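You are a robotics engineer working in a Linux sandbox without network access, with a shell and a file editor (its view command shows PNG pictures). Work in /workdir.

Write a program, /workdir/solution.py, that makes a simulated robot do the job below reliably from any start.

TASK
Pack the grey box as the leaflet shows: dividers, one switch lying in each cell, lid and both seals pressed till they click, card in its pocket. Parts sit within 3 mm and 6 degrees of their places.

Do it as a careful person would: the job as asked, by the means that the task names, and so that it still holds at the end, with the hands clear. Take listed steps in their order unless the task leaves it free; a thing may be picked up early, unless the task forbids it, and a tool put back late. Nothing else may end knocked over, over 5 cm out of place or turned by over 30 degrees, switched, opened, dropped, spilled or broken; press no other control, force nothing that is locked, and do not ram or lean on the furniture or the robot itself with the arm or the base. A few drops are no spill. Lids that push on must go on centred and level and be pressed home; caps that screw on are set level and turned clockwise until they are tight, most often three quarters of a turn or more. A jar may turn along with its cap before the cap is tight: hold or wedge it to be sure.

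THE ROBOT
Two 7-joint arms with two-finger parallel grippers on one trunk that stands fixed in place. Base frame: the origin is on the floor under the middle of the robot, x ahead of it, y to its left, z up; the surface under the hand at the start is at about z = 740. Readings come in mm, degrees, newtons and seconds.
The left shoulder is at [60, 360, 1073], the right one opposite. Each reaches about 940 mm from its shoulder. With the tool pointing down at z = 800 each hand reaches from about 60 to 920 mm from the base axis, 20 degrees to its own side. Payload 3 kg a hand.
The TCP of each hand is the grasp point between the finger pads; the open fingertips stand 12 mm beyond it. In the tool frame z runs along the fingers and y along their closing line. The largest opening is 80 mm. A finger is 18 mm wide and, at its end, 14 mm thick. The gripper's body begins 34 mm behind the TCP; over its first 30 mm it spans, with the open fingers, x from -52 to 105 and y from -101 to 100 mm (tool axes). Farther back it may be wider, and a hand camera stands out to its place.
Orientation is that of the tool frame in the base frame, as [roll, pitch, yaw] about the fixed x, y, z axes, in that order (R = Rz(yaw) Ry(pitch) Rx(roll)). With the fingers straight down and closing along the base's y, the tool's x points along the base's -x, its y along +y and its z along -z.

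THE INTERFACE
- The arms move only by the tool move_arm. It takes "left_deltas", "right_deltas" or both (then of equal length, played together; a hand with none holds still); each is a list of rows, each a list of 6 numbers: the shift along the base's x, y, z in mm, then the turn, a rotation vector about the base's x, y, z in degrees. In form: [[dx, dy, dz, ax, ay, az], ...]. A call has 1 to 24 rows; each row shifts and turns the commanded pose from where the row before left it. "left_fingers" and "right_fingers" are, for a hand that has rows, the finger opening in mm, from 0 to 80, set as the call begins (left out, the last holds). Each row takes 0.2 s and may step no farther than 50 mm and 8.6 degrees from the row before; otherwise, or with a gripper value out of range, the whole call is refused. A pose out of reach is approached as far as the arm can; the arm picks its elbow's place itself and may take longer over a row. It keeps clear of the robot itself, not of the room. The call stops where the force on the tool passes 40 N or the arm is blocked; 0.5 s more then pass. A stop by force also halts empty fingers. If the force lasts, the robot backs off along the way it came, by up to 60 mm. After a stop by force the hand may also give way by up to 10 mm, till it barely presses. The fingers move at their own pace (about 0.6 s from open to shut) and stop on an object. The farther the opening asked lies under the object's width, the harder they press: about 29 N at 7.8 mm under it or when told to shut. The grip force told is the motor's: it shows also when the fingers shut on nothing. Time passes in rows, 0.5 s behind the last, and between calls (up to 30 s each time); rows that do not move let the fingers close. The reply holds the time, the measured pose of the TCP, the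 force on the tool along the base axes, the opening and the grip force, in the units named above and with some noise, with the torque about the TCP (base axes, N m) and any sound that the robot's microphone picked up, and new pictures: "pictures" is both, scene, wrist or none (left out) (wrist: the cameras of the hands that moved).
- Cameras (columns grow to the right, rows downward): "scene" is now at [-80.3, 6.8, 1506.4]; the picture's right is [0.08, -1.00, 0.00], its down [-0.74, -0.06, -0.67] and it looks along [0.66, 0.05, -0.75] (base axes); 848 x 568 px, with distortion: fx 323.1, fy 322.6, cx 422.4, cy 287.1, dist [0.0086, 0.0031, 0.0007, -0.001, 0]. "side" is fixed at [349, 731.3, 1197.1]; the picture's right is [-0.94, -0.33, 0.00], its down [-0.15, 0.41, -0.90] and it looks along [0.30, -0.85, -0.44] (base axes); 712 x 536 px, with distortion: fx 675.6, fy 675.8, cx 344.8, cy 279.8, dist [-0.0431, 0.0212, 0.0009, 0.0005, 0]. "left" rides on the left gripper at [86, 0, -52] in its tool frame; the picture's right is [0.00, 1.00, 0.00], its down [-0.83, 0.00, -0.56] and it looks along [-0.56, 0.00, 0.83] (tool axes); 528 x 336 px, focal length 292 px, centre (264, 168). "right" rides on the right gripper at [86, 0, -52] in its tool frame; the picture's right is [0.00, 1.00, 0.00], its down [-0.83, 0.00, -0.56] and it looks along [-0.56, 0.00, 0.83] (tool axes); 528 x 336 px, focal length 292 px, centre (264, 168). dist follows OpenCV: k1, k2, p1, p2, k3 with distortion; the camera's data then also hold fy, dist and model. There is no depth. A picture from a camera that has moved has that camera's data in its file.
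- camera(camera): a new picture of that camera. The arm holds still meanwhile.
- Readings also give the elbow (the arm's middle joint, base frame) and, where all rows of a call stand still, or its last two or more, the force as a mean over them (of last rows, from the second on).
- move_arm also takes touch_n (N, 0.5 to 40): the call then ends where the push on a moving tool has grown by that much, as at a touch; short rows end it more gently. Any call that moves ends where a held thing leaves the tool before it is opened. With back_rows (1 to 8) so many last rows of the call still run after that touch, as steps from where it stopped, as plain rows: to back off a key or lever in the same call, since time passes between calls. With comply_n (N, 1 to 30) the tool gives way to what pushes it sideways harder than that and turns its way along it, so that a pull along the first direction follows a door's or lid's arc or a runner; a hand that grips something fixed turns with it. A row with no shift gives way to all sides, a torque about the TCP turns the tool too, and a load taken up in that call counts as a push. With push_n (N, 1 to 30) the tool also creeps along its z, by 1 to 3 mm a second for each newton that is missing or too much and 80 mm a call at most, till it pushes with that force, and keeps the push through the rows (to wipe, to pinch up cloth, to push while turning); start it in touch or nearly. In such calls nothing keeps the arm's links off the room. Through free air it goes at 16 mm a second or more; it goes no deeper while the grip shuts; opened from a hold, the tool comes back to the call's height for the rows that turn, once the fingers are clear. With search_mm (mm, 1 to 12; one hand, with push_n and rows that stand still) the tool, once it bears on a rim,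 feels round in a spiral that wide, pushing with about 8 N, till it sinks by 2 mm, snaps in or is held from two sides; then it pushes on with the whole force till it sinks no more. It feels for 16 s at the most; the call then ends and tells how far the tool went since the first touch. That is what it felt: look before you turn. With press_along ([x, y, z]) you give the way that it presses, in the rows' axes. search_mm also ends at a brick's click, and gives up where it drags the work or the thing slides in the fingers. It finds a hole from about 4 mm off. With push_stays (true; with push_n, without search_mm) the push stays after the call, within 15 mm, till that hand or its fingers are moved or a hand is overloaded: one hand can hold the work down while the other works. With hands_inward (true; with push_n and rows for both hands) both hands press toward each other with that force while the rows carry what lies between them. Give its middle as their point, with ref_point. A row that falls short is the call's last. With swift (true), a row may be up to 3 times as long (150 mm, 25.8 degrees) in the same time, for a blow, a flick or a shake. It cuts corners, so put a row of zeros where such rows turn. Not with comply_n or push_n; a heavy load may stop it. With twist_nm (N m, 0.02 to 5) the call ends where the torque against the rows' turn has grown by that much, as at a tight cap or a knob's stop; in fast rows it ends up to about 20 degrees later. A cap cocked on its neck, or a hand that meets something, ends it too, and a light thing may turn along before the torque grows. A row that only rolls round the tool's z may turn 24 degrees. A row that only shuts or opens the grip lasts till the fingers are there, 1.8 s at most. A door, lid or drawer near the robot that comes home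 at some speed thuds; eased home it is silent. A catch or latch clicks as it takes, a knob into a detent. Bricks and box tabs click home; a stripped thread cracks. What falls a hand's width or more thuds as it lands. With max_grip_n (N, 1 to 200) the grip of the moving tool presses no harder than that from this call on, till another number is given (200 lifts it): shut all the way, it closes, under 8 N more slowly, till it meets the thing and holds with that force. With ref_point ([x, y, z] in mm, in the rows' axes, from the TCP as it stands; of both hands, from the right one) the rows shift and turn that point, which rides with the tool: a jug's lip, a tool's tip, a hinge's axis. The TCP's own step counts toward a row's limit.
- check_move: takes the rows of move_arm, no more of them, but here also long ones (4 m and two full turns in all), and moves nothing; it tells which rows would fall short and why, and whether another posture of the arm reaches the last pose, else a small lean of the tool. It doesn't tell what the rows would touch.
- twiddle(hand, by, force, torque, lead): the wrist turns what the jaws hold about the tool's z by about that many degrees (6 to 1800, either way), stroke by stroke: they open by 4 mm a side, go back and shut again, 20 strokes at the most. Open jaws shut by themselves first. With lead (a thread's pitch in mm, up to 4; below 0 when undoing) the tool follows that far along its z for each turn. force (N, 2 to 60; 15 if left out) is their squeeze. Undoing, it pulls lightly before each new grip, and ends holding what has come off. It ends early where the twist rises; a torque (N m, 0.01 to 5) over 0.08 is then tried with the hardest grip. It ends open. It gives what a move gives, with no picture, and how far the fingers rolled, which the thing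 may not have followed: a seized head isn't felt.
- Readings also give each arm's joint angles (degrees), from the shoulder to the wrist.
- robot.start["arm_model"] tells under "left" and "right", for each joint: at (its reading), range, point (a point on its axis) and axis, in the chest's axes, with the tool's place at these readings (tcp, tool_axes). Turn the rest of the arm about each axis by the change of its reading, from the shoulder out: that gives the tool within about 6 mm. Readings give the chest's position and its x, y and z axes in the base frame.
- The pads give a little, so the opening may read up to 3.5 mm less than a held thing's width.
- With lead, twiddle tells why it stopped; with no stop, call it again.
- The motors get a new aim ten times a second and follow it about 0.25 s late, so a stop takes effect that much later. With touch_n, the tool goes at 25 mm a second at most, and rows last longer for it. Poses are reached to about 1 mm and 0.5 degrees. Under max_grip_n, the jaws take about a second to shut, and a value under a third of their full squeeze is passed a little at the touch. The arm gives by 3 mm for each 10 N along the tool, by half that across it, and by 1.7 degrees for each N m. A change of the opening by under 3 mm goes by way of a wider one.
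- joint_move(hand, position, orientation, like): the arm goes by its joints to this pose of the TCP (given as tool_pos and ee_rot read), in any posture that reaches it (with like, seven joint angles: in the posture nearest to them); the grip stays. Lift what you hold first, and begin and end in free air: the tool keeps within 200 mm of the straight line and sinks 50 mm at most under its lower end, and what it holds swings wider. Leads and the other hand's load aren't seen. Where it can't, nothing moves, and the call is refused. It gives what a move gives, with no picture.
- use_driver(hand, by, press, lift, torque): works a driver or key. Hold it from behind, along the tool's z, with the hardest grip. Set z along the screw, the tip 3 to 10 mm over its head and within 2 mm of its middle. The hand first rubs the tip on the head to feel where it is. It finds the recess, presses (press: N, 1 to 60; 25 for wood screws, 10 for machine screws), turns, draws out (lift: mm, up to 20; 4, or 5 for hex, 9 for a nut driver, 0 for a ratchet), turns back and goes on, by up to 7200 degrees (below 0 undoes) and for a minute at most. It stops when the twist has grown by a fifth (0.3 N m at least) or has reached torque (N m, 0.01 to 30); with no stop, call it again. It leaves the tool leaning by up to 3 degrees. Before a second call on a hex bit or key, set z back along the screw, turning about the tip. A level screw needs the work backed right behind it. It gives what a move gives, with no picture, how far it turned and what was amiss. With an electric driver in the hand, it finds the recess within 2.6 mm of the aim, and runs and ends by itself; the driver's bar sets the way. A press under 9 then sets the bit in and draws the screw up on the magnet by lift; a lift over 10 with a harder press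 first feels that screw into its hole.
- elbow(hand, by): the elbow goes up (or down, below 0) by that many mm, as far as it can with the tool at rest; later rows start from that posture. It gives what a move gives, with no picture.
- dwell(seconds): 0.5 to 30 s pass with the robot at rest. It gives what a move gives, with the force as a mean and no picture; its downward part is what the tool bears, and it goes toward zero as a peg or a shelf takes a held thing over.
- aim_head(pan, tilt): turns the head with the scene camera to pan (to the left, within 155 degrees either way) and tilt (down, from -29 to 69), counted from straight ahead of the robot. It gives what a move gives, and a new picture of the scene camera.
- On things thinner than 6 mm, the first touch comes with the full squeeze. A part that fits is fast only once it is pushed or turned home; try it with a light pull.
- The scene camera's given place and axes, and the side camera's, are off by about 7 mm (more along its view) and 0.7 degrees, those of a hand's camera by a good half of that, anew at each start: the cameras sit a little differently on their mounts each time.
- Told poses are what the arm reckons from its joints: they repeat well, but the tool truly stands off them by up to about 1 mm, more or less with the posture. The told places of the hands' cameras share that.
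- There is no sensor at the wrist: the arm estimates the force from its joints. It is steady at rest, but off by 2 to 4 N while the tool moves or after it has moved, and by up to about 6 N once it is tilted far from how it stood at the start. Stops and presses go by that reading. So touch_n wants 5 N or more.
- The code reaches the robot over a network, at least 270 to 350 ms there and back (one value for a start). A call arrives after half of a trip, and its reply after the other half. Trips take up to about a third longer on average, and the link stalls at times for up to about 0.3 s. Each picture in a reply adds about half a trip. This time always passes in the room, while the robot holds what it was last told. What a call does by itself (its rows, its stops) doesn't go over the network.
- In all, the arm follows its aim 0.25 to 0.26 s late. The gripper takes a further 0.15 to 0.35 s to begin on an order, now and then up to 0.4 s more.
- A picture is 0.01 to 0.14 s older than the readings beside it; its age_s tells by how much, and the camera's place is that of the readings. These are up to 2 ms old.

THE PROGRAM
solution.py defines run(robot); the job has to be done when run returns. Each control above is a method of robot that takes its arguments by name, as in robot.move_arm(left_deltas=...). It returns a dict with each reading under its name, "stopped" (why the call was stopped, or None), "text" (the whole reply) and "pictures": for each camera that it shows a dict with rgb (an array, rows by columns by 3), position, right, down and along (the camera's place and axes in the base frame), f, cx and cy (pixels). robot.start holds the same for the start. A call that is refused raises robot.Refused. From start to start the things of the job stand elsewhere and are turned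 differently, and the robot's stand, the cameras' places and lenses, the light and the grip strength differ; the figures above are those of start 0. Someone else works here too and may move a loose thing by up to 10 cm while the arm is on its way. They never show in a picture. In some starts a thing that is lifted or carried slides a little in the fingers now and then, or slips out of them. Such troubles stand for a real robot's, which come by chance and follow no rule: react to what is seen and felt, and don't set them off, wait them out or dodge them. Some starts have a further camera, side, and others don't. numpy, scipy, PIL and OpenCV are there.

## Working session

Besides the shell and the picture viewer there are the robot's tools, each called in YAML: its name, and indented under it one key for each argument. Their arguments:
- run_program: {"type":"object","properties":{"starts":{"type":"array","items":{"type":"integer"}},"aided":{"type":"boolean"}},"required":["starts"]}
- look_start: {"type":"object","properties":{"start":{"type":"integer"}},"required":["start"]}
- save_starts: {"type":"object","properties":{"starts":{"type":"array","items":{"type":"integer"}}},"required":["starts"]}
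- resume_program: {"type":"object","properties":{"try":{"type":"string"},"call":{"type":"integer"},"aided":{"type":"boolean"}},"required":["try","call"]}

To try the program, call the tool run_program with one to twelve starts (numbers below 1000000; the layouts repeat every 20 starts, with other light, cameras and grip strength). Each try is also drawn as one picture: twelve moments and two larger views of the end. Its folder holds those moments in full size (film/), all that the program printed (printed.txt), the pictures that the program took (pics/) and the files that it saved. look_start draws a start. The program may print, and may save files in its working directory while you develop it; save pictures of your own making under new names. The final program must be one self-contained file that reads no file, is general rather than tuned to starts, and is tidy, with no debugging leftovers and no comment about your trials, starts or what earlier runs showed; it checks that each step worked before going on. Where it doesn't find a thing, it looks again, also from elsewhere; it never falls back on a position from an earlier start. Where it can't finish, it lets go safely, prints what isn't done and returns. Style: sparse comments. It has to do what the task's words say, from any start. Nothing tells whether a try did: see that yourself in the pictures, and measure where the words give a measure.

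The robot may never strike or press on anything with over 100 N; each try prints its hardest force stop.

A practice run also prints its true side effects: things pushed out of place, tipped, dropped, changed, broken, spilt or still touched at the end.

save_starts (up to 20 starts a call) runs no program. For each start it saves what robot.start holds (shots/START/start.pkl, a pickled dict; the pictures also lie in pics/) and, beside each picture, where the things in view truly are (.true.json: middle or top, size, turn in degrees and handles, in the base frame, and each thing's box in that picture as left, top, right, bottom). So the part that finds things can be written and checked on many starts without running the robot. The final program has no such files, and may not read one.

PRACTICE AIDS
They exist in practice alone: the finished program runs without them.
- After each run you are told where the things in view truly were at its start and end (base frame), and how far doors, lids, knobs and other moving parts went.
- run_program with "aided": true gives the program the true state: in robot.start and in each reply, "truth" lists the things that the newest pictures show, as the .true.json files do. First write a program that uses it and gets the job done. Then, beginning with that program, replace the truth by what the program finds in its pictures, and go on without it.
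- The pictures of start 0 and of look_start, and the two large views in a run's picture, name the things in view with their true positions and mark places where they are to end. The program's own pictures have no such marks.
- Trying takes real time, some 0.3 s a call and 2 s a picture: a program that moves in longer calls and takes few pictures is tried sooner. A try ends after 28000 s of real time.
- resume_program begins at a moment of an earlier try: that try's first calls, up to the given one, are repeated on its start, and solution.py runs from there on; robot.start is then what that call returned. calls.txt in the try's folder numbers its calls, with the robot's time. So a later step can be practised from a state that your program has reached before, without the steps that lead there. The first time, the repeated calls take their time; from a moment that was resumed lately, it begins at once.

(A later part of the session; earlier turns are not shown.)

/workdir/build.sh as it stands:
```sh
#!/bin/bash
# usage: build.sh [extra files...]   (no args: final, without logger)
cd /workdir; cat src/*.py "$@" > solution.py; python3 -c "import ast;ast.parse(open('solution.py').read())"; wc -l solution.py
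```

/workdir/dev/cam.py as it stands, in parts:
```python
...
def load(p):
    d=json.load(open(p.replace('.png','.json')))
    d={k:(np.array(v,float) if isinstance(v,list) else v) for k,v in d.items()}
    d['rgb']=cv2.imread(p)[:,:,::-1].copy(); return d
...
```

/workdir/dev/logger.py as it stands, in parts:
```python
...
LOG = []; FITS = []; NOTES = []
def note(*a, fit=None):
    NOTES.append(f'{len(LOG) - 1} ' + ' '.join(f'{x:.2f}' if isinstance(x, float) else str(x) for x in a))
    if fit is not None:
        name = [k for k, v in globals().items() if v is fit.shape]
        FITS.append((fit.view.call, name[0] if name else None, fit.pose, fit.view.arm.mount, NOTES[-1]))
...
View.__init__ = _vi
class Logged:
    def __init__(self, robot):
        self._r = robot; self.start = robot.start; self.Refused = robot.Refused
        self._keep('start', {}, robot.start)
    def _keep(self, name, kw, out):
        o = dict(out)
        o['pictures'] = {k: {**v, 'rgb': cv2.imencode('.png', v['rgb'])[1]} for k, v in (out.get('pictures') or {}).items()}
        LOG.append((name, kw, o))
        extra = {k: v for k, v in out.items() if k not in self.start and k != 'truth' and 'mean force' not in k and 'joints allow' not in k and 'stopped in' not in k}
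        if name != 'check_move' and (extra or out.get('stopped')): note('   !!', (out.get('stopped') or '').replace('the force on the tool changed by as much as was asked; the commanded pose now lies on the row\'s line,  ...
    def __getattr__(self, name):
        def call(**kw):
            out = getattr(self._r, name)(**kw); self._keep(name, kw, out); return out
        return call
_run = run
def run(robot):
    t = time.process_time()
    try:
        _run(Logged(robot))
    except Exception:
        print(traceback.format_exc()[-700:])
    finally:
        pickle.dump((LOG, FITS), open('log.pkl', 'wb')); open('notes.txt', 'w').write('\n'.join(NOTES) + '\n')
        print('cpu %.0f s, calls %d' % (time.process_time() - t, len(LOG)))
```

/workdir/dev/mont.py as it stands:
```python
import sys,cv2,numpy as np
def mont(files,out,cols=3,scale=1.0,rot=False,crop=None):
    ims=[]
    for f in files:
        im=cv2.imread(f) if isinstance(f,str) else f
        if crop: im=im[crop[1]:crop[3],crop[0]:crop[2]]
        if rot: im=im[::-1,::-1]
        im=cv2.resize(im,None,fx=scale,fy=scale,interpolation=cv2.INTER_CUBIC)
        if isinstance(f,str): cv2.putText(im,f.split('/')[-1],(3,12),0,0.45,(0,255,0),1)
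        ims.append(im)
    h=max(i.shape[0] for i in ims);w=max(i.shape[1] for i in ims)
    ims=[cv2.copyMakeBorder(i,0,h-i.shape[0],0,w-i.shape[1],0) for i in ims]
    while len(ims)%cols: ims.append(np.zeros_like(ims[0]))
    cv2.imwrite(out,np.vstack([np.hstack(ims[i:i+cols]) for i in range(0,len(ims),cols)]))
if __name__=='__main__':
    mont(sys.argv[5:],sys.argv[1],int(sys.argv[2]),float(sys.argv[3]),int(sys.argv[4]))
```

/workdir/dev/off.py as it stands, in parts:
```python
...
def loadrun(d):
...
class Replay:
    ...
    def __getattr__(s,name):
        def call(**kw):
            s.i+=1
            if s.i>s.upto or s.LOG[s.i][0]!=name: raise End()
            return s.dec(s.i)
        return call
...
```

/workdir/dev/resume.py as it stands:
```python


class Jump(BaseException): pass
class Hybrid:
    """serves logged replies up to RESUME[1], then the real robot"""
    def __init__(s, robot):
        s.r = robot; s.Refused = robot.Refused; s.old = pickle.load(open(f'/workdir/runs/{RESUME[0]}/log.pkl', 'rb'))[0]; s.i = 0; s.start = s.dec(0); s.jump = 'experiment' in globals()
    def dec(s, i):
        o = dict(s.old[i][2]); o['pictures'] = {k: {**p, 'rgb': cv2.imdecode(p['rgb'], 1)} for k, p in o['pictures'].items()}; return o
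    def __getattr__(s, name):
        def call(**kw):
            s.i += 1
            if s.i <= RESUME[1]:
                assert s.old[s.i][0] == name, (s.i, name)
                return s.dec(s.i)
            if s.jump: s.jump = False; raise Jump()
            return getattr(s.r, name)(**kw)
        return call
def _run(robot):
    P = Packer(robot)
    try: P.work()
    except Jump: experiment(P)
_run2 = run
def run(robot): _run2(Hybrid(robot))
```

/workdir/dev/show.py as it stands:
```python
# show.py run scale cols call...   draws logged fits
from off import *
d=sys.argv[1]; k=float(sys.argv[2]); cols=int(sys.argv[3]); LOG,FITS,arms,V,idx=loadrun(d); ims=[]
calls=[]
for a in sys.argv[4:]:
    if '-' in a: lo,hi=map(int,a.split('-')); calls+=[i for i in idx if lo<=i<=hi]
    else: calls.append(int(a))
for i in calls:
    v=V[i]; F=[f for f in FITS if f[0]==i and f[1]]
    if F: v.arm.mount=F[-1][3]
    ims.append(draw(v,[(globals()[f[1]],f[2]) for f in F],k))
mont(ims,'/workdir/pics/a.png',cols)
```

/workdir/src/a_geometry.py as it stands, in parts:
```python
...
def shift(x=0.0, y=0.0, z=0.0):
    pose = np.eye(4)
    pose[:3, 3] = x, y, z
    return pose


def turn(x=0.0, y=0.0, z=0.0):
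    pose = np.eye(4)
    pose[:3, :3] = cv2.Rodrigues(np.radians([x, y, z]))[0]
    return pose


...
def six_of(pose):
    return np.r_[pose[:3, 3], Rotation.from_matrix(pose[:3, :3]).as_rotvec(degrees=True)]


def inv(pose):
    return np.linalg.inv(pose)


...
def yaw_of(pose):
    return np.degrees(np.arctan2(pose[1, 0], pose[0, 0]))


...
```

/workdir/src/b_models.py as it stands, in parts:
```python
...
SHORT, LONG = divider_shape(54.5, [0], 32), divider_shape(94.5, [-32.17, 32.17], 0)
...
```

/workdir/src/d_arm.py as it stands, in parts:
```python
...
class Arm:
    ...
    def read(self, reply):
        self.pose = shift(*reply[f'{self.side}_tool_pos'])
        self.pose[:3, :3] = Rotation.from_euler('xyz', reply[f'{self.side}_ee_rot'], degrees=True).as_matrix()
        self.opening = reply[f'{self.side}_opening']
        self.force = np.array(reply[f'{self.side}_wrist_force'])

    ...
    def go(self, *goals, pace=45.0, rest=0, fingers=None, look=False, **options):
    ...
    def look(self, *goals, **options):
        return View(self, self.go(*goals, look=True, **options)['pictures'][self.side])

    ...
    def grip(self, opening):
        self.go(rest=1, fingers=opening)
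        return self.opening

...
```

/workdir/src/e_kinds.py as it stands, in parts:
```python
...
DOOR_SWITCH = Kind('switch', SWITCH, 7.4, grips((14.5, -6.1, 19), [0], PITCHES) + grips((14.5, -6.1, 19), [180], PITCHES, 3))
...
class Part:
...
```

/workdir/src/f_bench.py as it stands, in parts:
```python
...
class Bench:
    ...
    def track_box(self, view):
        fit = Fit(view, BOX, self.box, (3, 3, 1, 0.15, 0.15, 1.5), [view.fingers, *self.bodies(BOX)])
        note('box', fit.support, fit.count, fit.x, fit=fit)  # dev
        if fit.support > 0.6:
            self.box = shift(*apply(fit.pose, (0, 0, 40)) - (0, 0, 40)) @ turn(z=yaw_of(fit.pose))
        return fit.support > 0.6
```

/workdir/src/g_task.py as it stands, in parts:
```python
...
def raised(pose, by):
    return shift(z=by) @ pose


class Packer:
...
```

```bash
cd /workdir; d=$(ls -d runs/* | tail -1); cat $d/notes.txt | tr -s ' ' | cut -c1-260 | awk '/PLAN lid/{f=1} f||/DONE|TROUBLE|PLAN/'
```

```text
15 PLAN short divider [3.6 1.68] right [ 418.67 -148.59 742.79 -0.33 0.25 -89.8 ] [-0.05 0.37 0. ]
31 DONE [-0.06 0.12 -0.09 0.09 -0.33 0.28]
31 PLAN short divider [3.53] right [ 383.23 -148.3 743.01 0. 0.03 -90.15] [0.02 0.02 0. ]
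46 DONE [ 0.08 0.25 0.32 0.83 -0.26 0.01]
46 PLAN long divider [1.72] right [ 452.97 -147.97 743.07 0.15 -0.16 -90.04] [-0. -0.2 -0. ]
61 DONE [ 0.22 0.27 0.09 0.03 -0.27 -0.06]
61 PLAN switch [ 2.14 2.13 3.48 10.47 10.16 1.92] left [512.68 227.58 739.52 -0.01 0.01 -23.91] [-0.01 0.01 0. ]
75 DONE [-1.44 1.64 -0.6 -3.05 0.44 2.97]
75 PLAN switch [ 2.21 2.2 3.55 10.4 12.19] left [617.23 201.51 740.87 -0.13 -0.21 29.97] [-0.07 -0.24 -0. ]
88 DONE [-0.49 1.48 -0.27 -2.64 1.14 -0.3 ]
88 PLAN switch [ 2.34 3.68 10.34 15.13] left [592.17 130.04 739.97 -0.05 -0.06 -0.18] [-0.05 -0.06 -0. ]
101 DONE [-1.03 2.54 -0.53 -2.54 0.43 3.02]
101 PLAN switch [ 3.38 10.37 11.37] left [509.96 136.61 739.52 0.18 0.28 70.81] [-0.01 0.31 0. ]
114 DONE [-0.49 4.12 -0.27 -3.07 0.51 2.57]
114 PLAN switch [10.29 11.46] right [673.37 94.67 739.53 -0.24 0.15 134.16] [-0.18 -0.13 -0. ]
128 DONE [1.44 1.32 0.19 0.04 1.16 0.61]
128 PLAN switch [11.66] left [761.59 219.9 739.33 -0.08 -0.03 160.15] [-10.18 -28.28 -0. ]
143 DONE [-0.15 3.79 -0.23 -2.16 -1.87 1.42]
143 PLAN lid [1.8] left [390.69 90.68 739.56 0.02 0.1 96.19] [-0.05 0.07 0. ]
144 check None
145 track lid 0.98 277 [-0.39 -0.97 0.16 0.1 0.01 0.23]
147 feel False [-0.73 -0.81 0.18 0.03 0.13 -0.42] [ 0.7 1.1 -0.6]
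148 feel False [-0.13 -0.11 -0.22 0.03 0.13 -0.52] [-0.2 0.2 -1.1]
149 grip 9.70 [ 1.5 0.4 -0.4]
151 held lid 0.91 115 [ 0.45 -0.3 -0.07 -0.13 0.11 0.21] 9.70
151 box 1.00 72 [-0.02 0.21 0.08 -0. -0. -0.01]
153 feel False [ 0.09 0.06 -0.22 -0.04 -0.15 -0.06] [ 1.5 0.7 -0.3]
154 feel False [-0.31 -0.14 0.08 -0.04 -0.15 -0.06] [ 0.6 0.4 -1.2]
155 !! stopped in row 3 (left hand): touch 
155 feel True [ 0.29 -0.74 4.08 -0.04 -0.15 -0.06] [ 0.2 0.3 -2. ]
156 !! {'heard': 'snap'}
156 press [534.8 -55.5 796.2] [-8.2 4.2 23. ] None
158 box 0.00 4 [0. 0. 0. 0. 0. 0.]
158 track lid 0.97 235 [ 0.38 0.55 0.54 -0.09 0.26 -0.04]
158 DONE [ 0.54 -0.31 0.54 0.26 0.1 -0.04]
158 PLAN seal [2.34 2.15] right [ 652.32 -254.23 740.02 -0.01 -0.11 -1.04] [-0.01 -0.11 -0. ]
160 check None
161 track seal 0.85 58 [ 0.62 1.45 -0.23 -0.29 0.32 -0.05]
163 feel False [-0.77 0.5 0.41 -0.2 -0.13 0.19] [ 2.4 -1.9 2.9]
164 feel False [-0.47 0.1 -0.49 -0.2 -0.13 0.19] [ 3.2 -2.1 1.5]
165 grip 12.90 [ 2.9 -1.1 1.3]
167 held seal 0.69 40 [ 0.45 0.01 0.11 0.09 -0.25 0. ] 12.90
167 box 0.42 91 [ 4.66 -1.64 0.31 0.01 0.07 -0.88]
168 feel False [-0.25 -1.02 0.57 0.14 -0.29 0.25] [ 0.7 0. -0.3]
169 feel False [-0.05 0.18 0.17 0.24 -0.29 0.25] [ 2.2 -0.2 1. ]
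170 !! stopped in row 4 (right hand): touch 
170 feel True [ 0.35 -0.02 4.87 0.14 -0.29 0.25] [ 3. -1.2 1. ]
171 press [537.9 56.3 794.8] [ 0.9 -5.5 15.6] None
173 box 0.60 189 [0.29 1.07 0.16 0.01 0.02 0.03]
173 track seal 0.93 34 [ 2.09 0.63 -0.03 -0.98 1.14 -0.05]
173 DONE [ 0.97 1.62 -0.03 -1.5 0.08 -0.05]
173 PLAN seal [2.1] right [680.75 -38.67 739.99 -0.01 -0.24 1.92] [-0. -0.24 -0. ]
174 check None
175 track seal 0.87 56 [-0.48 0.97 -0.41 -0.19 -0.96 -0.13]
177 feel False [ 0.19 -0.04 0.12 0.03 -0.11 0.31] [2.2 0.6 2.4]
178 feel False [ 0.79 -0.14 0.22 0.13 -0.11 0.31] [ 1.5 -0.5 0.5]
179 grip 12.40 [ 1.5 -0.1 -0.3]
181 held seal 0.84 36 [-0.4 -0.24 0.07 0.04 1.05 -0. ] 12.40
181 box 0.00 5 [ 2.92 -1.96 -1.22 -0.02 -0.11 -0.21]
182 feel False [-0.33 -0.12 0.42 0.08 -0.1 0.33] [ 2.1 -0.8 0.7]
183 feel False [-0.33 -0.12 0.12 -0. -0.05 0.33] [ 0. -1.9 -0.2]
184 !! stopped in row 4 (right hand): touch 
184 feel True [ 0.27 0.18 4.12 -0. -0.05 0.33] [ 0.8 -0.9 1. ]
185 press [ 532.8 -164.4 794.9] [-3.1 -1.4 14.6] None
187 box 0.00 1 [ 3.83 3.94 1. -0.12 0.03 -0.16]
187 track seal 0.98 34 [ 2.16 -0.49 0. 0.8 1.05 -0.03]
187 DONE [ 1.81 0.74 0. 0.14 1.31 -0.03]
187 PLAN card [1.42] right [ 349.13 -147.94 743. -0. -0. -90.47] [ 0. -0. 0.]
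188 check None
189 track card 0.78 372 [-1.1 0.02 0.04 0.47 0.31 0.11]
191 feel False [ 0.83 -0.06 -0.64 0.03 -0.01 -0.13] [ 2.9 -1.6 1.9]
192 feel False [ 0.23 0.34 0.26 0.03 -0.01 -0.03] [ 2.9 -2.3 1.4]
193 grip 0.90 [ 5.4 -2. 1.8]
195 held card 0.98 156 [-0.53 -0.84 0.02 0.25 -0.18 -0.1 ] 0.70
195 box 0.87 69 [ 0.65 -3. 0.08 -0. -0.01 -1.18]
196 feel False [0.53 0.79 0.32 0.06 0.06 0.25] [ 1. -1.6 -0.2]
197 feel False [ 0.33 0.29 0.22 0.05 -0.04 0.25] [ 0.9 0.8 -0.1]
198 feel False [-0.07 1.69 1.62 0.15 -0.04 0.25] [1.8 1.1 4.7]
199 !! stopped in row 5 (right hand): touch 
199 feel True [ 0.23 -0.31 3.82 0.25 -0.15 0.65] [ 2.5 -0.6 1.5]
201 box 0.74 87 [ 0.64 0.74 0.02 0. -0.08 0.02]
201 track card 0.99 290 [ 0.61 -0.24 0.13 0.15 -0.2 0.77]
201 DONE [0.89 0.13 0.11 0.2 0.16 0.75]
```

```bash
cd /workdir/dev && python3 show.py 012_start8 1 3 101 143 151 158 167 173 181 187 195 201; sed -n '/^9[6-9] \|^10[0-1] \|^11[0-4] /p' ../runs/012_start8/notes.txt | tr -s ' '; python3 -c "
from off import *
LOG,*_=loadrun('012_start8')
for i in (73,74,86,87,99,100,112,113): print(i,LOG[i][1].get('left_fingers'),LOG[i][2]['left_opening'],LOG[i][2]['time_s'])
for i in (156,171): print(LOG[i][2]['text'][-330:])
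"
```

```text
96 held switch 0.68 153 [-0.31 0.34 0.31 0.21 0.27 -0.08] 7.40
96 box 0.97 195 [ 1.09 0.19 0.04 -0.03 -0.04 -0.41]
97 feel False [-0.8 0.3 -0.26 -0.09 -0.22 -0.12] [ 0.8 -0.2 -1.8]
98 feel False [ 0.3 0.3 -0.66 -0.09 -0.32 -0.12] [-1.3 0.8 -0.4]
99 feel False [ 0.1 0.8 0.04 -0.19 -0.22 -0.12] [ 0.7 -0.2 -0.9]
101 box 0.97 283 [-2.83 -0.14 0.31 -0.03 0.02 -0.6 ]
101 track switch 0.91 137 [-0.46 0.44 -0.23 0.45 2.54 2.42]
101 DONE [-1.03 2.54 -0.53 -2.54 0.43 3.02]
101 PLAN switch [ 3.38 10.37 11.37] left [509.96 136.61 739.52 0.18 0.28 70.81] [-0.01 0.31 0. ]
110 feel False [ 0.56 -0.75 -0.36 0.26 -0.02 -0.15] [ 0.9 -0.6 -1.3]
111 feel False [ 0.46 -0.85 -0.36 0.16 -0.01 -0.15] [ 0.6 1.3 -2.4]
112 feel False [ 0.96 -0.35 0.24 0.16 0.09 -0.05] [ 1.6 -0.8 1. ]
114 box 0.91 578 [-4.39 1.51 -0.07 0.04 -0.02 1.91]
114 track switch 0.89 134 [-1.83 1.23 -0.35 0.51 3.07 4.47]
114 DONE [-0.49 4.12 -0.27 -3.07 0.51 2.57]
114 PLAN switch [10.29 11.46] right [673.37 94.67 739.53 -0.24 0.15 134.16] [-0.18 -0.13 -0. ]
73 None 7.1 180.3
74 10.899999999999999 11.3 181.9
86 None 7.1 206.8
87 10.899999999999999 11.3 208.3
99 None 7.4 232.1
100 11.2 11.3 233.7
112 None 7.1 260.7
113 10.899999999999999 11.3 262.2
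ce: 0.1
right_joint angles: [-46.1, -40.6, 25.4, 162.4, 19.5, 56.8, -37.5]
right_elbow: [-18.2, -227.8, 1361.9]
left joints allow a turn about the tool's z of: [190.0, -200.0]
chest position: [-0.5, 0.1, 1073.0]
chest axes: [[1.0, 0.0, 0.0006], [0.0, 1.0, -0.0001], [-0.0006, 0.0001, 1.0]]
head pan, tilt: [-0.3, 50.8]
heard: snap
ht_grip_force: 26.2
right_joint angles: [15.0, 42.6, 27.3, 105.7, -29.7, 39.2, 60.7]
right_elbow: [309.0, -254.0, 1255.9]
right joints allow a turn about the tool's z of: [110.0, -290.0]
chest position: [-0.5, -0.0, 1073.1]
chest axes: [[1.0, 0.0, 0.0003], [0.0, 1.0, 0.0001], [-0.0003, -0.0001, 1.0]]
head pan, tilt: [-0.3, 50.8]
```

View /workdir/pics/a.png

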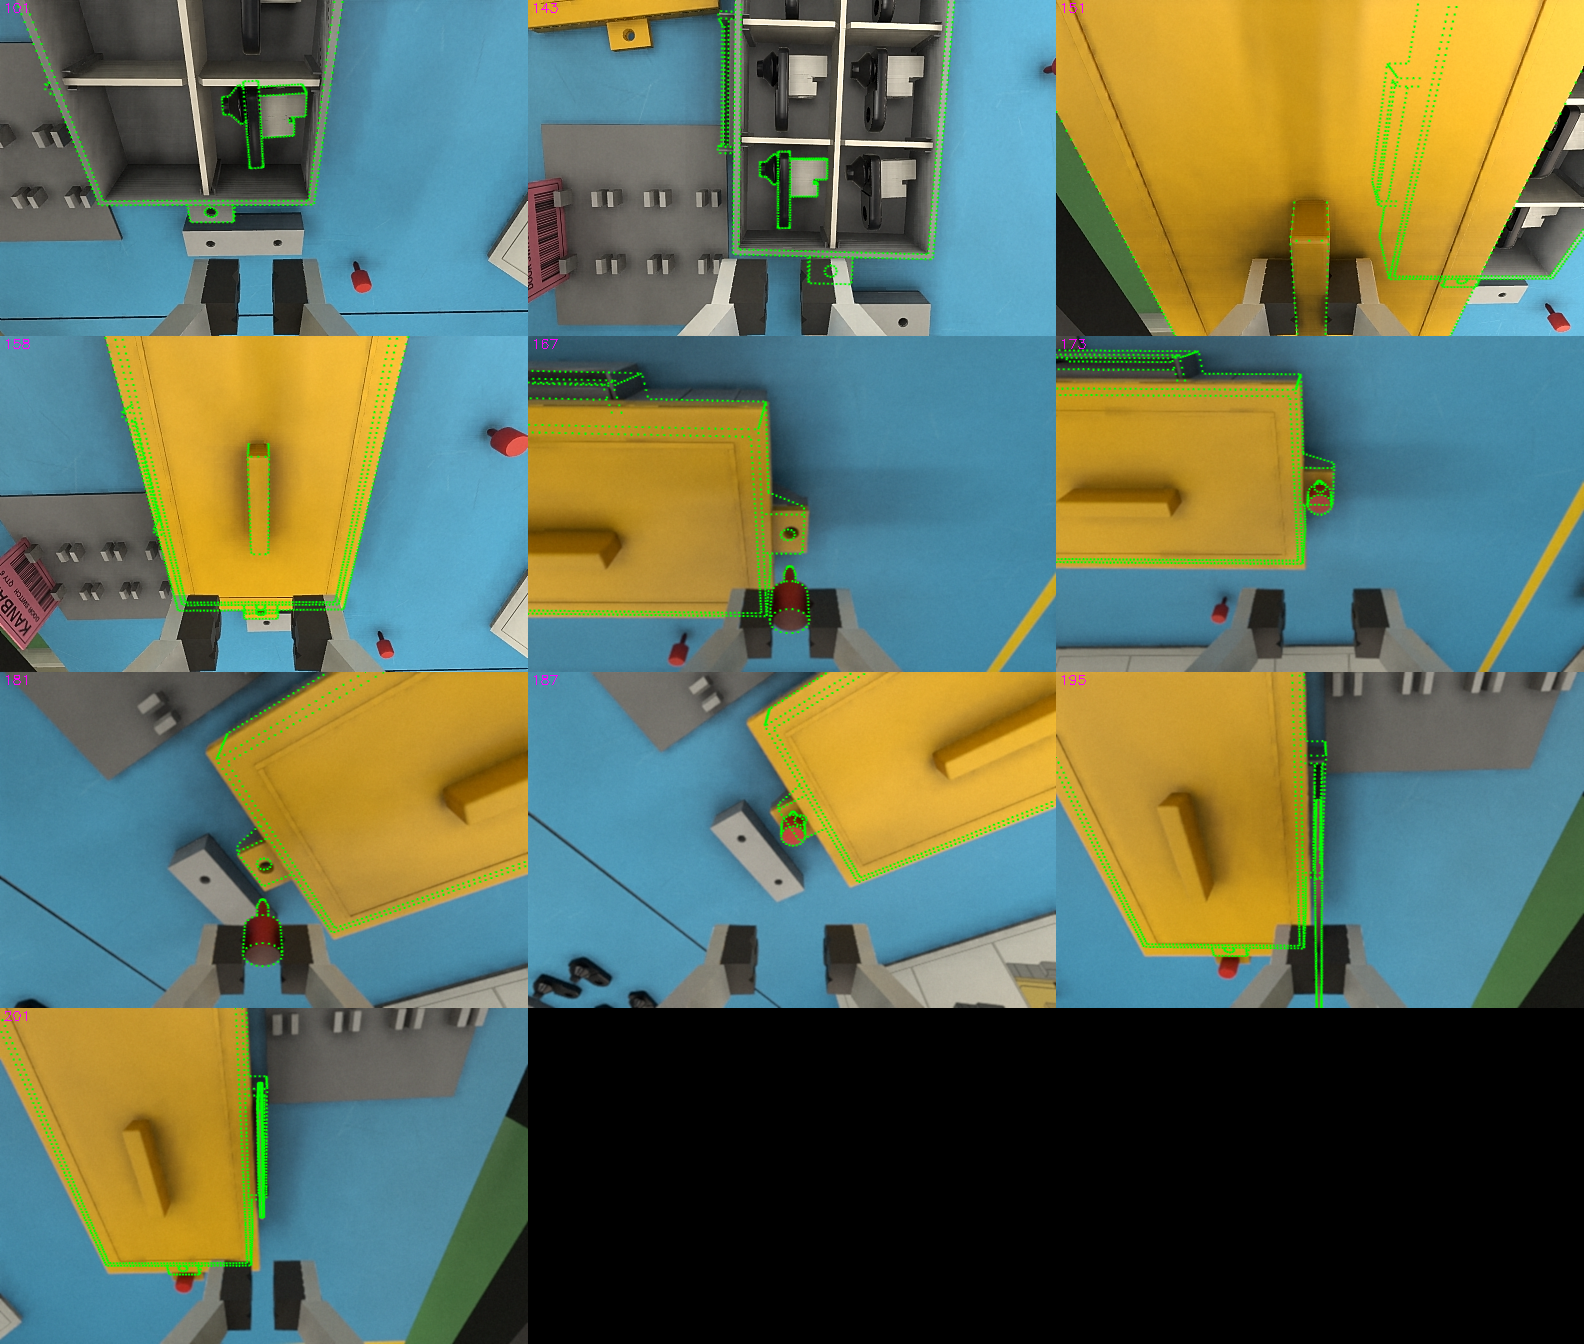

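```bash
cd /workdir
cat > dev/x1.py <<'E'
RESUME = ('010_start8', 71)
def experiment(P):
    a = P.arms[0]; b = P.bench; part = [p for p in b.loose if p.grasp is not None][0]
    a.aim = a.pose
    def at(y, h): return b.box @ shift(-64.33, 28.25 + y, 4 + h) @ part.grasp
    def see(tag):
        v = a.look(); part.pose = a.pose @ inv(part.grasp); b.track_box(v); t = six_of(inv(b.box) @ a.pose)[:3]
        note(tag, 'tool in box', t, 'open', a.opening, 'room', t[1] - 1.5 - a.opening / 2, 'at tool z', t[2] - 36, 'box', b.box[:2, 3], a.force)
    a.go(at(3, 10), pace=5)
    for h in (0.5, 3, 6, 9):
        a.go(at(3, h), pace=3); see(f'h{h} before'); a.go(at(-4, h), pace=0.5); see(f'h{h} pushed')
    a.go(at(3, 9), at(3, 0), pace=3); see('down')
    for o in (11, 0, 8.5, 0, 5, 8.5, 0, 14):
        a.grip(o); see(f'open{o}')
E
./build.sh dev/logger.py dev/resume.py dev/x1.py
```

```text
1014 solution.py
```

resume_program:
  try: "010_start8"
  call: 71

```text
start 8: the program ran to its end; ended at 178 s after 0 calls; force stops 0; side effects: pk switch is still touched; picture: runs/013_start8/film.png
truly, at the start (base frame, mm): grey returnable box middle [546.0, -53.0, 760.0], turned -90.0 degrees; short divider middle [419.0, -148.0, 759.0], turned -90.0 degrees; short divider middle [385.0, -148.0, 759.0], turned -90.0 degrees; long divider middle [453.0, -148.0, 759.0], turned -90.0 degrees; finished switch middle [514.0, 227.0, 751.0], turned -24.0 degrees; finished switch middle [618.0, 204.0, 751.0], turned 29.0 degrees; finished switch middle [762.0, 220.0, 751.0], turned 160.0 degrees; finished switch middle [593.0, 131.0, 751.0], turned 1.0 degrees; finished switch middle [510.0, 137.0, 751.0], turned 71.0 degrees; finished switch middle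 [673.0, 96.0, 751.0], turned 134.0 degrees; pink kanban card middle [350.0, -148.0, 768.0], turned -90.0 degrees; yellow box lid middle [391.0, 91.0, 753.0], turned -84.0 degrees; red push seal middle [680.0, -38.0, 752.0], turned -139.0 degrees; red push seal middle [653.0, -254.0, 752.0], turned 122.0 degrees; white glide track middle [588.0, 323.0, 759.0], turned -90.0 degrees; second cover tip middle [590.0, -464.0, 758.0], slid to 0.0 (shut 0.0, open 4.0)
truly, at the end (base frame, mm): grey returnable box middle [547.0, -52.0, 760.0], turned -90.0 degrees; short divider middle [553.0, -20.0, 760.0], turned -180.0 degrees; short divider middle [553.0, -84.0, 760.0], turned 180.0 degrees; long divider middle [553.0, -52.0, 760.0], turned -90.0 degrees; finished switch middle [581.0, 12.0, 796.0], turned -89.0 degrees; finished switch middle [618.0, 204.0, 751.0], turned 29.0 degrees; finished switch middle [762.0, 220.0, 751.0], turned 160.0 degrees; finished switch middle [593.0, 131.0, 751.0], turned 1.0 degrees; finished switch middle [510.0, 137.0, 751.0], turned 71.0 degrees; finished switch middle [673.0, 96.0, 751.0], turned 134.0 degrees; pink kanban card middle [350.0, -148.0, 768.0], turned -90.0 degrees; yellow box lid middle [391.0, 91.0, 753.0], turned -84.0 degrees; red push seal middle [680.0, -38.0, 752.0], turned -139.0 degrees; red push seal middle [653.0, -254.0, 752.0], turned 122.0 degrees; leaflet middle [857.0, -37.0, 873.0], turned -90.0 degrees; white glide track middle [588.0, 323.0, 759.0], turned -90.0 degrees
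truly, parts that move: second cover tip slides from 0 (shut) to 4 (open) mm: 0 at the start, 0 to 0 on the way, 0 at the end
~~~~~~~~~^^^^^^^^^^^^^^^^^^^^^^
  File "solution.py", line 872, in pack_once
    bench.use(arm)
    ~~~~~~~~~^^^^^
  File "solution.py", line 653, in use
    other.park()
    ~~~~~~~~~~^^
  File "solution.py", line 562, in park
    self.go(*self.way(place, 130))
    ~~~~~~~^^^^^^^^^^^^^^^^^^^^^^^
  File "solution.py", line 522, in go
    reply = self.robot.move_arm(**{f'{self.side}_deltas': rows[first:first + 24]}, **options)
  File "solution.py", line 965, in call
    out = getattr(self._r, name)(**kw); self._keep(name, kw, out); return out
  File "solution.py", line 990, in call
    assert s.old[s.i][0] == name, (s.i, name)
           ^^^^^^^^^^^^^^^^^^^^^
AssertionError: (16, 'move_arm')

cpu 22 s, calls 16
```

```bash
cd /workdir; d=$(ls -d runs/* | tail -1); cat $d/notes.txt | tr -s ' ' | cut -c1-330 | awk '$1>71' | grep -v '^[0-9]* box '
```

```text
(no output)
```

```bash
cd /workdir && python3 - <<'E'
s=open('dev/resume.py').read()
s=s.replace("""            s.i += 1
            if s.i <= RESUME[1]:
""","""            if s.i < RESUME[1] and name == 'check_move' and s.old[s.i + 1][0] != name: return {}
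            s.i += 1
            while s.i <= RESUME[1] and s.old[s.i][0] == 'check_move' != name: s.i += 1
            if s.i <= RESUME[1]:
""")
open('dev/resume.py','w').write(s)
s=open('dev/off.py').read()
s=s.replace("""            s.i+=1
            if s.i>s.upto""","""            if s.i<s.upto and name=='check_move' and s.LOG[s.i+1][0]!=name: return {}
            s.i+=1
            while s.i<=s.upto and s.LOG[s.i][0]=='check_move'!=name: s.i+=1
            if s.i>s.upto""")
open('dev/off.py','w').write(s)
E
./build.sh dev/logger.py dev/resume.py dev/x1.py
```

```text
1016 solution.py
```

resume_program:
  try: "010_start8"
  call: 71

```text
start 8: the program ran to its end; ended at 178 s after 0 calls; force stops 0; side effects: pk switch is still touched; picture: runs/014_start8/film.png
truly, at the start (base frame, mm): grey returnable box middle [546.0, -53.0, 760.0], turned -90.0 degrees; short divider middle [419.0, -148.0, 759.0], turned -90.0 degrees; short divider middle [385.0, -148.0, 759.0], turned -90.0 degrees; long divider middle [453.0, -148.0, 759.0], turned -90.0 degrees; finished switch middle [514.0, 227.0, 751.0], turned -24.0 degrees; finished switch middle [618.0, 204.0, 751.0], turned 29.0 degrees; finished switch middle [762.0, 220.0, 751.0], turned 160.0 degrees; finished switch middle [593.0, 131.0, 751.0], turned 1.0 degrees; finished switch middle [510.0, 137.0, 751.0], turned 71.0 degrees; finished switch middle [673.0, 96.0, 751.0], turned 134.0 degrees; pink kanban card middle [350.0, -148.0, 768.0], turned -90.0 degrees; yellow box lid middle [391.0, 91.0, 753.0], turned -84.0 degrees; red push seal middle [680.0, -38.0, 752.0], turned -139.0 degrees; red push seal middle [653.0, -254.0, 752.0], turned 122.0 degrees;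 white glide track middle [588.0, 323.0, 759.0], turned -90.0 degrees; second cover tip middle [590.0, -464.0, 758.0], slid to 0.0 (shut 0.0, open 4.0)
truly, at the end (base frame, mm): grey returnable box middle [547.0, -52.0, 760.0], turned -90.0 degrees; short divider middle [553.0, -20.0, 760.0], turned -180.0 degrees; short divider middle [553.0, -84.0, 760.0], turned 180.0 degrees; long divider middle [553.0, -52.0, 760.0], turned -90.0 degrees; finished switch middle [581.0, 12.0, 796.0], turned -89.0 degrees; finished switch middle [618.0, 204.0, 751.0], turned 29.0 degrees; finished switch middle [762.0, 220.0, 751.0], turned 160.0 degrees; finished switch middle [593.0, 131.0, 751.0], turned 1.0 degrees; finished switch middle [510.0, 137.0, 751.0], turned 71.0 degrees; finished switch middle [673.0, 96.0, 751.0], turned 134.0 degrees; pink kanban card middle [350.0, -148.0, 768.0], turned -90.0 degrees; yellow box lid middle [391.0, 91.0, 753.0], turned -84.0 degrees; red push seal middle [680.0, -38.0, 752.0], turned -139.0 degrees; red push seal middle [653.0, -254.0, 752.0], turned 122.0 degrees; leaflet middle [857.0, -37.0, 873.0], turned -90.0 degrees; white glide track middle [588.0, 323.0, 759.0], turned -90.0 degrees
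truly, parts that move: second cover tip slides from 0 (shut) to 4 (open) mm: 0 at the start, 0 to 0 on the way, 0 at the end
OR_SWITCH, [shift(x, y, 4)], self.insert_switch)
    ~~~~~~~~~^^^^^^^^^^^^^^^^^^^^^^^^^^^^^^^^^^^^^^^^^^^^^^^^^^^
  File "solution.py", line 857, in pack
    return self.pack_once(kind, places, insert)
           ~~~~~~~~~~~~~~^^^^^^^^^^^^^^^^^^^^^^
  File "solution.py", line 875, in pack_once
    self.pick(arm, part, grasp)
    ~~~~~~~~~^^^^^^^^^^^^^^^^^^
  File "solution.py", line 833, in pick
    view = arm.look(*arm.way(raised(part.pose @ grasp, 70), 90), fingers=80)
  File "solution.py", line 535, in look
    return View(self, self.go(*goals, look=True, **options)['pictures'][self.side])
                      ~~~~~~~~~~~~~~~~~~~~~~~~~~~~~~~~~~~~~~~~~~~~~~~~~^^^^^^^^^^^
KeyError: 'left'

cpu 23 s, calls 66
```

```bash
cd /workdir; d=$(ls -d runs/* | tail -1); cat $d/notes.txt | tr -s ' ' | cut -c1-330 | awk '$1>71' | grep 'tool in'
```

```text
(no output)
```

```bash
cd /workdir && python3 - <<'E'
s=open('dev/logger.py').read()
s=s.replace("""        def call(**kw):
""","""        def call(**kw):
            _snapshot()
""")
s=s.replace("class Logged:","""STATES = {}; _P = []
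_pinit = Packer.__init__
def _pi(self, robot): _pinit(self, robot); _P.append(self)
Packer.__init__ = _pi
def _name(x): return [k for k, v in globals().items() if v is x and k.isupper()][0]
def _snapshot():
    if _P:
        P = _P[0]; b = P.bench; dump = lambda L: [(_name(p.kind), {k: v for k, v in vars(p).items() if k not in ('kind', 'shape')}) for p in L]
        STATES[len(LOG) - 1] = dict(box=b.box, arms=[(a.mount, a.table, a.aim) for a in P.arms], loose=dump(b.loose), packed=dump(b.packed))
class Logged:""")
s=s.replace("        pickle.dump((LOG","        _snapshot(); pickle.dump((STATES, _P and _P[0].bench.free), open('states.pkl', 'wb'))\n        pickle.dump((LOG")
open('dev/logger.py','w').write(s)
E
cat > dev/restore.py <<'E'


def restore(P, d, call):
    S, free = pickle.load(open(f'/workdir/runs/{d}/states.pkl', 'rb')); s = S[call]; b = P.bench; b.box = s['box']; b.free = free
    for a, t in zip(P.arms, s['arms']): a.mount, a.table, a.aim = t
    def part(k, v):
        p = Part(globals()[k], None); vars(p).update(v); return p
    b.loose, b.packed = ([part(*x) for x in s[key]] for key in ('loose', 'packed'))
    return P
def _run(robot): experiment(restore(Packer(robot), *RESUME))
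E
cat > dev/x1.py <<'E'
def _run(robot):
    P = Packer(robot); a = P.arms[0]; b = P.bench
    F = [f for f in pickle.load(open('/workdir/runs/010_start8/log.pkl', 'rb'))[1] if f[0] == 70]
    a.mount = F[0][3]; b.box = F[1][2]; b.box = shift(*b.box[:3, 3]) @ turn(z=yaw_of(b.box))
    part = Part(DOOR_SWITCH, F[0][2]); part.grasp = DOOR_SWITCH.grasps[0][0]; b.loose = [part]
    b.packed = [(SHORT, shift(x, 0, 4) @ turn(z=90)) for x in (-32, 32)] + [(LONG, shift(z=4))]
    def at(y, h): return b.box @ shift(-64.33, 28.25 + y, 4 + h) @ part.grasp
    def see(tag):
        v = a.look(); part.pose = a.pose @ inv(part.grasp); b.track_box(v); t = six_of(inv(b.box) @ a.pose)[:3]
        note(tag, 'tool in box', t, 'open', a.opening, 'room', t[1] - 1.5 - a.opening / 2, 'at tool z', t[2] - 36, 'box', b.box[:2, 3], a.force)
    a.go(at(3, 10), pace=5)
    for h in (0.5, 3, 6, 9):
        a.go(at(3, h), pace=3); see(f'h{h} before'); a.go(at(-4, h), pace=0.5); see(f'h{h} pushed')
    a.go(at(3, 9), at(3, 0), pace=3); see('down')
    for o in (11, 0, 8.5, 0, 5, 8.5, 0, 14):
        a.grip(o); see(f'open{o}')
def _snapshot(): pass
E
./build.sh dev/logger.py dev/x1.py
```

```text
1004 solution.py
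```

resume_program:
  try: "010_start8"
  call: 71

```text
start 8: the program ran to its end; ended at 238 s after 35 calls; force stops 0; side effects: none; picture: runs/015_start8/film.png
truly, at the start (base frame, mm): grey returnable box middle [546.0, -53.0, 760.0], turned -90.0 degrees; short divider middle [419.0, -148.0, 759.0], turned -90.0 degrees; short divider middle [385.0, -148.0, 759.0], turned -90.0 degrees; long divider middle [453.0, -148.0, 759.0], turned -90.0 degrees; finished switch middle [514.0, 227.0, 751.0], turned -24.0 degrees; finished switch middle [618.0, 204.0, 751.0], turned 29.0 degrees; finished switch middle [762.0, 220.0, 751.0], turned 160.0 degrees; finished switch middle [593.0, 131.0, 751.0], turned 1.0 degrees; finished switch middle [510.0, 137.0, 751.0], turned 71.0 degrees; finished switch middle [673.0, 96.0, 751.0], turned 134.0 degrees; pink kanban card middle [350.0, -148.0, 768.0], turned -90.0 degrees; yellow box lid middle [391.0, 91.0, 753.0], turned -84.0 degrees; red push seal middle [680.0, -38.0, 752.0], turned -139.0 degrees; red push seal middle [653.0, -254.0, 752.0], turned 122.0 degrees; white glide track middle [588.0, 323.0, 759.0], turned -90.0 degrees; second cover tip middle [590.0, -464.0, 758.0], slid to 0.0 (shut 0.0, open 4.0)
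truly, at the end (base frame, mm): grey returnable box middle [542.0, -52.0, 760.0], turned -88.0 degrees; short divider middle [546.0, -19.0, 760.0], turned -178.0 degrees; short divider middle [548.0, -84.0, 760.0], turned -178.0 degrees; long divider middle [547.0, -51.0, 760.0], turned -88.0 degrees; finished switch middle [578.0, 14.0, 755.0], turned -89.0 degrees; finished switch middle [618.0, 204.0, 751.0], turned 29.0 degrees; finished switch middle [762.0, 220.0, 751.0], turned 160.0 degrees; finished switch middle [593.0, 131.0, 751.0], turned 1.0 degrees; finished switch middle [510.0, 137.0, 751.0], turned 71.0 degrees; finished switch middle [673.0, 96.0, 751.0], turned 134.0 degrees; pink kanban card middle [350.0, -148.0, 768.0], turned -90.0 degrees; yellow box lid middle [391.0, 91.0, 753.0], turned -84.0 degrees; red push seal middle [680.0, -38.0, 752.0], turned -139.0 degrees; red push seal middle [653.0, -254.0, 752.0], turned 122.0 degrees; leaflet middle [857.0, -37.0, 873.0], turned -90.0 degrees; white glide track middle [588.0, 323.0, 759.0], turned -90.0 degrees
truly, parts that move: second cover tip slides from 0 (shut) to 4 (open) mm: 0 at the start, 0 to 0 on the way, 0 at the end
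cpu 1 s, calls 36
```

```bash
cd /workdir; d=$(ls -d runs/* | tail -1); cat $d/notes.txt | tr -s ' ' | cut -c1-330 | grep 'tool in'
```

```text
3 h0.5 before tool in box [-49.72 25.5 29.09] open 7.10 room 20.45 at tool z -6.91 box [552.48 -51.91] [0.7 0.5 0.1]
5 h0.5 pushed tool in box [-49.6 19.82 29.9 ] open 7.10 room 14.77 at tool z -6.10 box [551.84 -51.6 ] [ 1.3 -0.3 0.4]
7 h3 before tool in box [-49.39 24.78 31.96] open 7.10 room 19.73 at tool z -4.04 box [551.89 -51.72] [ 1. 1.2 -0.6]
9 h3 pushed tool in box [-49.41 18.98 32.52] open 7.10 room 13.93 at tool z -3.48 box [551.45 -51.77] [2. 0.4 0.7]
11 h6 before tool in box [-49.13 24.91 34.68] open 7.10 room 19.86 at tool z -1.32 box [551.2 -51.74] [-0.4 0.6 -0.2]
13 h6 pushed tool in box [-49.15 19.02 34.88] open 7.10 room 13.97 at tool z -1.12 box [550.35 -51.34] [2.2 0.9 0. ]
15 h9 before tool in box [-49.89 24.56 37.81] open 7.10 room 19.51 at tool z 1.81 box [550.34 -51.48] [0.1 0. 0. ]
17 h9 pushed tool in box [-49.85 19. 37.82] open 7.10 room 13.95 at tool z 1.82 box [549.31 -51.49] [ 1.5 -0.4 -1.4]
19 down tool in box [-49.89 23.76 29.06] open 7.10 room 18.71 at tool z -6.94 box [549.41 -51.33] [ 1.5 -0.2 -0.9]
21 open11 tool in box [-49.55 26.88 28.73] open 11.30 room 19.73 at tool z -7.27 box [547.07 -51.31] [ 1. 0.3 -1.1]
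23 open0 tool in box [-49.55 26.9 28.89] open 7.40 room 21.70 at tool z -7.11 box [547.06 -51.31] [0.6 1. 0.2]
25 open8.5 tool in box [-49.57 26.86 28.91] open 8.10 room 21.31 at tool z -7.09 box [547.08 -51.32] [0.6 1.5 0.6]
27 open0 tool in box [-49.56 26.86 28.91] open 7.10 room 21.81 at tool z -7.09 box [547.08 -51.32] [0.5 0.9 0.7]
29 open5 tool in box [-49.56 26.87 28.91] open 7.60 room 21.57 at tool z -7.09 box [547.07 -51.31] [0.2 0.9 0.3]
31 open8.5 tool in box [-49.55 26.75 28.95] open 9.20 room 20.65 at tool z -7.05 box [547.1 -51.31] [-0.5 0.6 0. ]
33 open0 tool in box [-49.56 26.76 28.96] open 7.10 room 21.71 at tool z -7.04 box [547.09 -51.31] [-0.5 -0.2 -0.2]
35 open14 tool in box [-49.53 26.9 29.27] open 13.80 room 18.50 at tool z -6.73 box [547.13 -51.28] [ 0.5 -0.2 -1.5]
```

```bash
cd /workdir && python3 - <<'E'
s=open('dev/x1.py').read()
i=s.index("    a.go(at(3, 10)")
s=s[:i]+'''    a.go(at(0, 10), pace=5)
    V = {'8.4': [dict(fingers=8.4)], '9.3': [dict(fingers=9.3)], '10': [dict(fingers=10)], '12': [dict(fingers=12)], '13': [dict(fingers=13)], '15': [dict(fingers=15)],
         'soft11': [dict(fingers=0, max_grip_n=3), dict(fingers=11)], '5,8.6': [dict(fingers=5, max_grip_n=200), dict(fingers=8.6)], 'move11': None}
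    for k, steps in V.items():
        a.go(at(-0.5, 0), pace=1); see(k + ' before')
        if steps is None: a.go(raised(a.aim, 0.3), pace=0.05, fingers=11)
        for st in steps or []: o = a.go(rest=1, **st)
        see(f"{k} after {LOG[-1][2]['time_s'] - LOG[-2][2]['time_s']:.1f}s {LOG[-1][2]['left_grip_force']}N"); a.grip(0)
def _snapshot(): pass
'''
open('dev/x1.py','w').write(s)
E
./build.sh dev/logger.py dev/x1.py
```

```text
1006 solution.py
```

resume_program:
  try: "010_start8"
  call: 71

```text
start 8: the program ran to its end; ended at 248 s after 48 calls; force stops 0; side effects: pk switch is still touched; picture: runs/016_start8/film.png
truly, at the start (base frame, mm): grey returnable box middle [546.0, -53.0, 760.0], turned -90.0 degrees; short divider middle [419.0, -148.0, 759.0], turned -90.0 degrees; short divider middle [385.0, -148.0, 759.0], turned -90.0 degrees; long divider middle [453.0, -148.0, 759.0], turned -90.0 degrees; finished switch middle [514.0, 227.0, 751.0], turned -24.0 degrees; finished switch middle [618.0, 204.0, 751.0], turned 29.0 degrees; finished switch middle [762.0, 220.0, 751.0], turned 160.0 degrees; finished switch middle [593.0, 131.0, 751.0], turned 1.0 degrees; finished switch middle [510.0, 137.0, 751.0], turned 71.0 degrees; finished switch middle [673.0, 96.0, 751.0], turned 134.0 degrees; pink kanban card middle [350.0, -148.0, 768.0], turned -90.0 degrees; yellow box lid middle [391.0, 91.0, 753.0], turned -84.0 degrees; red push seal middle [680.0, -38.0, 752.0], turned -139.0 degrees; red push seal middle [653.0, -254.0, 752.0], turned 122.0 degrees; white glide track middle [588.0, 323.0, 759.0], turned -90.0 degrees; second cover tip middle [590.0, -464.0, 758.0], slid to 0.0 (shut 0.0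, open 4.0)
truly, at the end (base frame, mm): grey returnable box middle [534.0, -53.0, 760.0], turned -86.0 degrees; short divider middle [537.0, -20.0, 760.0], turned -176.0 degrees; short divider middle [542.0, -84.0, 760.0], turned -176.0 degrees; long divider middle [539.0, -52.0, 760.0], turned -86.0 degrees; finished switch middle [567.0, 14.0, 755.0], turned -87.0 degrees; finished switch middle [618.0, 204.0, 751.0], turned 29.0 degrees; finished switch middle [762.0, 220.0, 751.0], turned 160.0 degrees; finished switch middle [593.0, 131.0, 751.0], turned 1.0 degrees; finished switch middle [510.0, 137.0, 751.0], turned 71.0 degrees; finished switch middle [673.0, 96.0, 751.0], turned 134.0 degrees; pink kanban card middle [350.0, -148.0, 768.0], turned -90.0 degrees; yellow box lid middle [391.0, 91.0, 753.0], turned -84.0 degrees; red push seal middle [680.0, -38.0, 752.0], turned -139.0 degrees; red push seal middle [653.0, -254.0, 752.0], turned 122.0 degrees; leaflet middle [857.0, -37.0, 873.0], turned -90.0 degrees; white glide track middle [588.0, 323.0, 759.0], turned -90.0 degrees
truly, parts that move: second cover tip slides from 0 (shut) to 4 (open) mm: 0 at the start, 0 to 0 on the way, 0 at the end
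cpu 1 s, calls 49
```

```bash
cd /workdir; d=$(ls -d runs/* | tail -1); cat $d/notes.txt | tr -s ' ' | grep 'tool in' | sed 's/ at tool.*//'
```

```text
3 8.4 before tool in box [-49.83 22.52 29.33] open 7.10 room 17.47
5 8.4 after 1.9s 0.1N tool in box [-49.3 26.85 28.99] open 9.40 room 20.65
8 9.3 before tool in box [-49.49 22.72 28.88] open 7.10 room 17.67
10 9.3 after 1.9s 0.0N tool in box [-49.06 26.14 28.89] open 9.20 room 20.04
13 10 before tool in box [-49.4 22.81 29.03] open 7.10 room 17.76
15 10 after 1.9s 0.1N tool in box [-49.44 22.76 29.43] open 10.10 room 16.21
18 12 before tool in box [-49.43 22.74 29.4 ] open 7.10 room 17.69
20 12 after 1.7s 0.0N tool in box [-49.13 25.74 29.37] open 12.20 room 18.14
23 13 before tool in box [-49.38 23. 29.4 ] open 7.10 room 17.95
25 13 after 1.8s 0.1N tool in box [-49.02 25.65 29.47] open 13.10 room 17.60
28 15 before tool in box [-49.36 22.81 29.46] open 7.40 room 17.61
30 15 after 1.7s 0.1N tool in box [-49.37 23.63 29.79] open 15.20 room 14.53
33 soft11 before tool in box [-49.42 22.49 29.96] open 7.40 room 17.29
36 soft11 after 1.6s 0.0N tool in box [-49.41 22.52 29.97] open 10.80 room 15.62
39 5,8.6 before tool in box [-49.41 22.52 29.96] open 7.60 room 17.22
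42 5,8.6 after 2.0s 0.0N tool in box [-49.41 22.56 30.1 ] open 9.20 room 16.46
45 move11 before tool in box [-49.41 22.56 30.1 ] open 7.10 room 17.51
47 move11 after 2.3s 0.0N tool in box [-49.11 25.23 30.12] open 11.30 room 18.08
```

```bash
cd /workdir && python3 - <<'E'
s=open('dev/x1.py').read()
i=s.index("    V = {"); j=s.index("    for k, steps")
s=s[:i]+'''    V = {}
    for r in range(4):
        V[f'soft{r}'] = [dict(fingers=0, max_grip_n=3), dict(fingers=10.3 + r * .4, max_grip_n=3)]
        V[f'two{r}'] = [dict(fingers=5), dict(fingers=9.3 + r * .4)]
        V[f'same{r}'] = [dict(fingers=10.3 + r * .4, max_grip_n=3)]
'''+s[j:]
s=s.replace("; a.grip(0)","; a.go(rest=1, fingers=0, max_grip_n=200)")
open('dev/x1.py','w').write(s)
E
./build.sh dev/logger.py dev/x1.py
```

```text
1009 solution.py
```

resume_program:
  try: "010_start8"
  call: 71

```text
start 8: the program ran to its end; ended at 286 s after 69 calls; force stops 0; side effects: pk switch is still touched; picture: runs/017_start8/film.png
truly, at the start (base frame, mm): grey returnable box middle [546.0, -53.0, 760.0], turned -90.0 degrees; short divider middle [419.0, -148.0, 759.0], turned -90.0 degrees; short divider middle [385.0, -148.0, 759.0], turned -90.0 degrees; long divider middle [453.0, -148.0, 759.0], turned -90.0 degrees; finished switch middle [514.0, 227.0, 751.0], turned -24.0 degrees; finished switch middle [618.0, 204.0, 751.0], turned 29.0 degrees; finished switch middle [762.0, 220.0, 751.0], turned 160.0 degrees; finished switch middle [593.0, 131.0, 751.0], turned 1.0 degrees; finished switch middle [510.0, 137.0, 751.0], turned 71.0 degrees; finished switch middle [673.0, 96.0, 751.0], turned 134.0 degrees; pink kanban card middle [350.0, -148.0, 768.0], turned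 -90.0 degrees; yellow box lid middle [391.0, 91.0, 753.0], turned -84.0 degrees; red push seal middle [680.0, -38.0, 752.0], turned -139.0 degrees; red push seal middle [653.0, -254.0, 752.0], turned 122.0 degrees; white glide track middle [588.0, 323.0, 759.0], turned -90.0 degrees; second cover tip middle [590.0, -464.0, 758.0], slid to 0.0 (shut 0.0, open 4.0)
truly, at the end (base frame, mm): grey returnable box middle [523.0, -51.0, 760.0], turned -71.0 degrees; short divider middle [518.0, -19.0, 760.0], turned -161.0 degrees; short divider middle [539.0, -80.0, 760.0], turned -161.0 degrees; long divider middle [529.0, -50.0, 760.0], turned -71.0 degrees; finished switch middle [537.0, 25.0, 755.0], turned -75.0 degrees; finished switch middle [618.0, 204.0, 751.0], turned 29.0 degrees; finished switch middle [762.0, 220.0, 751.0], turned 160.0 degrees; finished switch middle [593.0, 131.0, 751.0], turned 1.0 degrees; finished switch middle [510.0, 137.0, 751.0], turned 71.0 degrees; finished switch middle [673.0, 96.0, 751.0], turned 134.0 degrees; pink kanban card middle [350.0, -148.0, 768.0], turned -90.0 degrees; yellow box lid middle [379.0, 90.0, 753.0], turned -89.0 degrees; red push seal middle [680.0, -38.0, 752.0], turned -139.0 degrees; red push seal middle [653.0, -254.0, 752.0], turned 122.0 degrees; leaflet middle [857.0, -37.0, 873.0], turned -90.0 degrees; white glide track middle [588.0, 323.0, 759.0], turned -90.0 degrees
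truly, parts that move: second cover tip slides from 0 (shut) to 4 (open) mm: 0 at the start, 0 to 0 on the way, 0 at the end
cpu 2 s, calls 70
```

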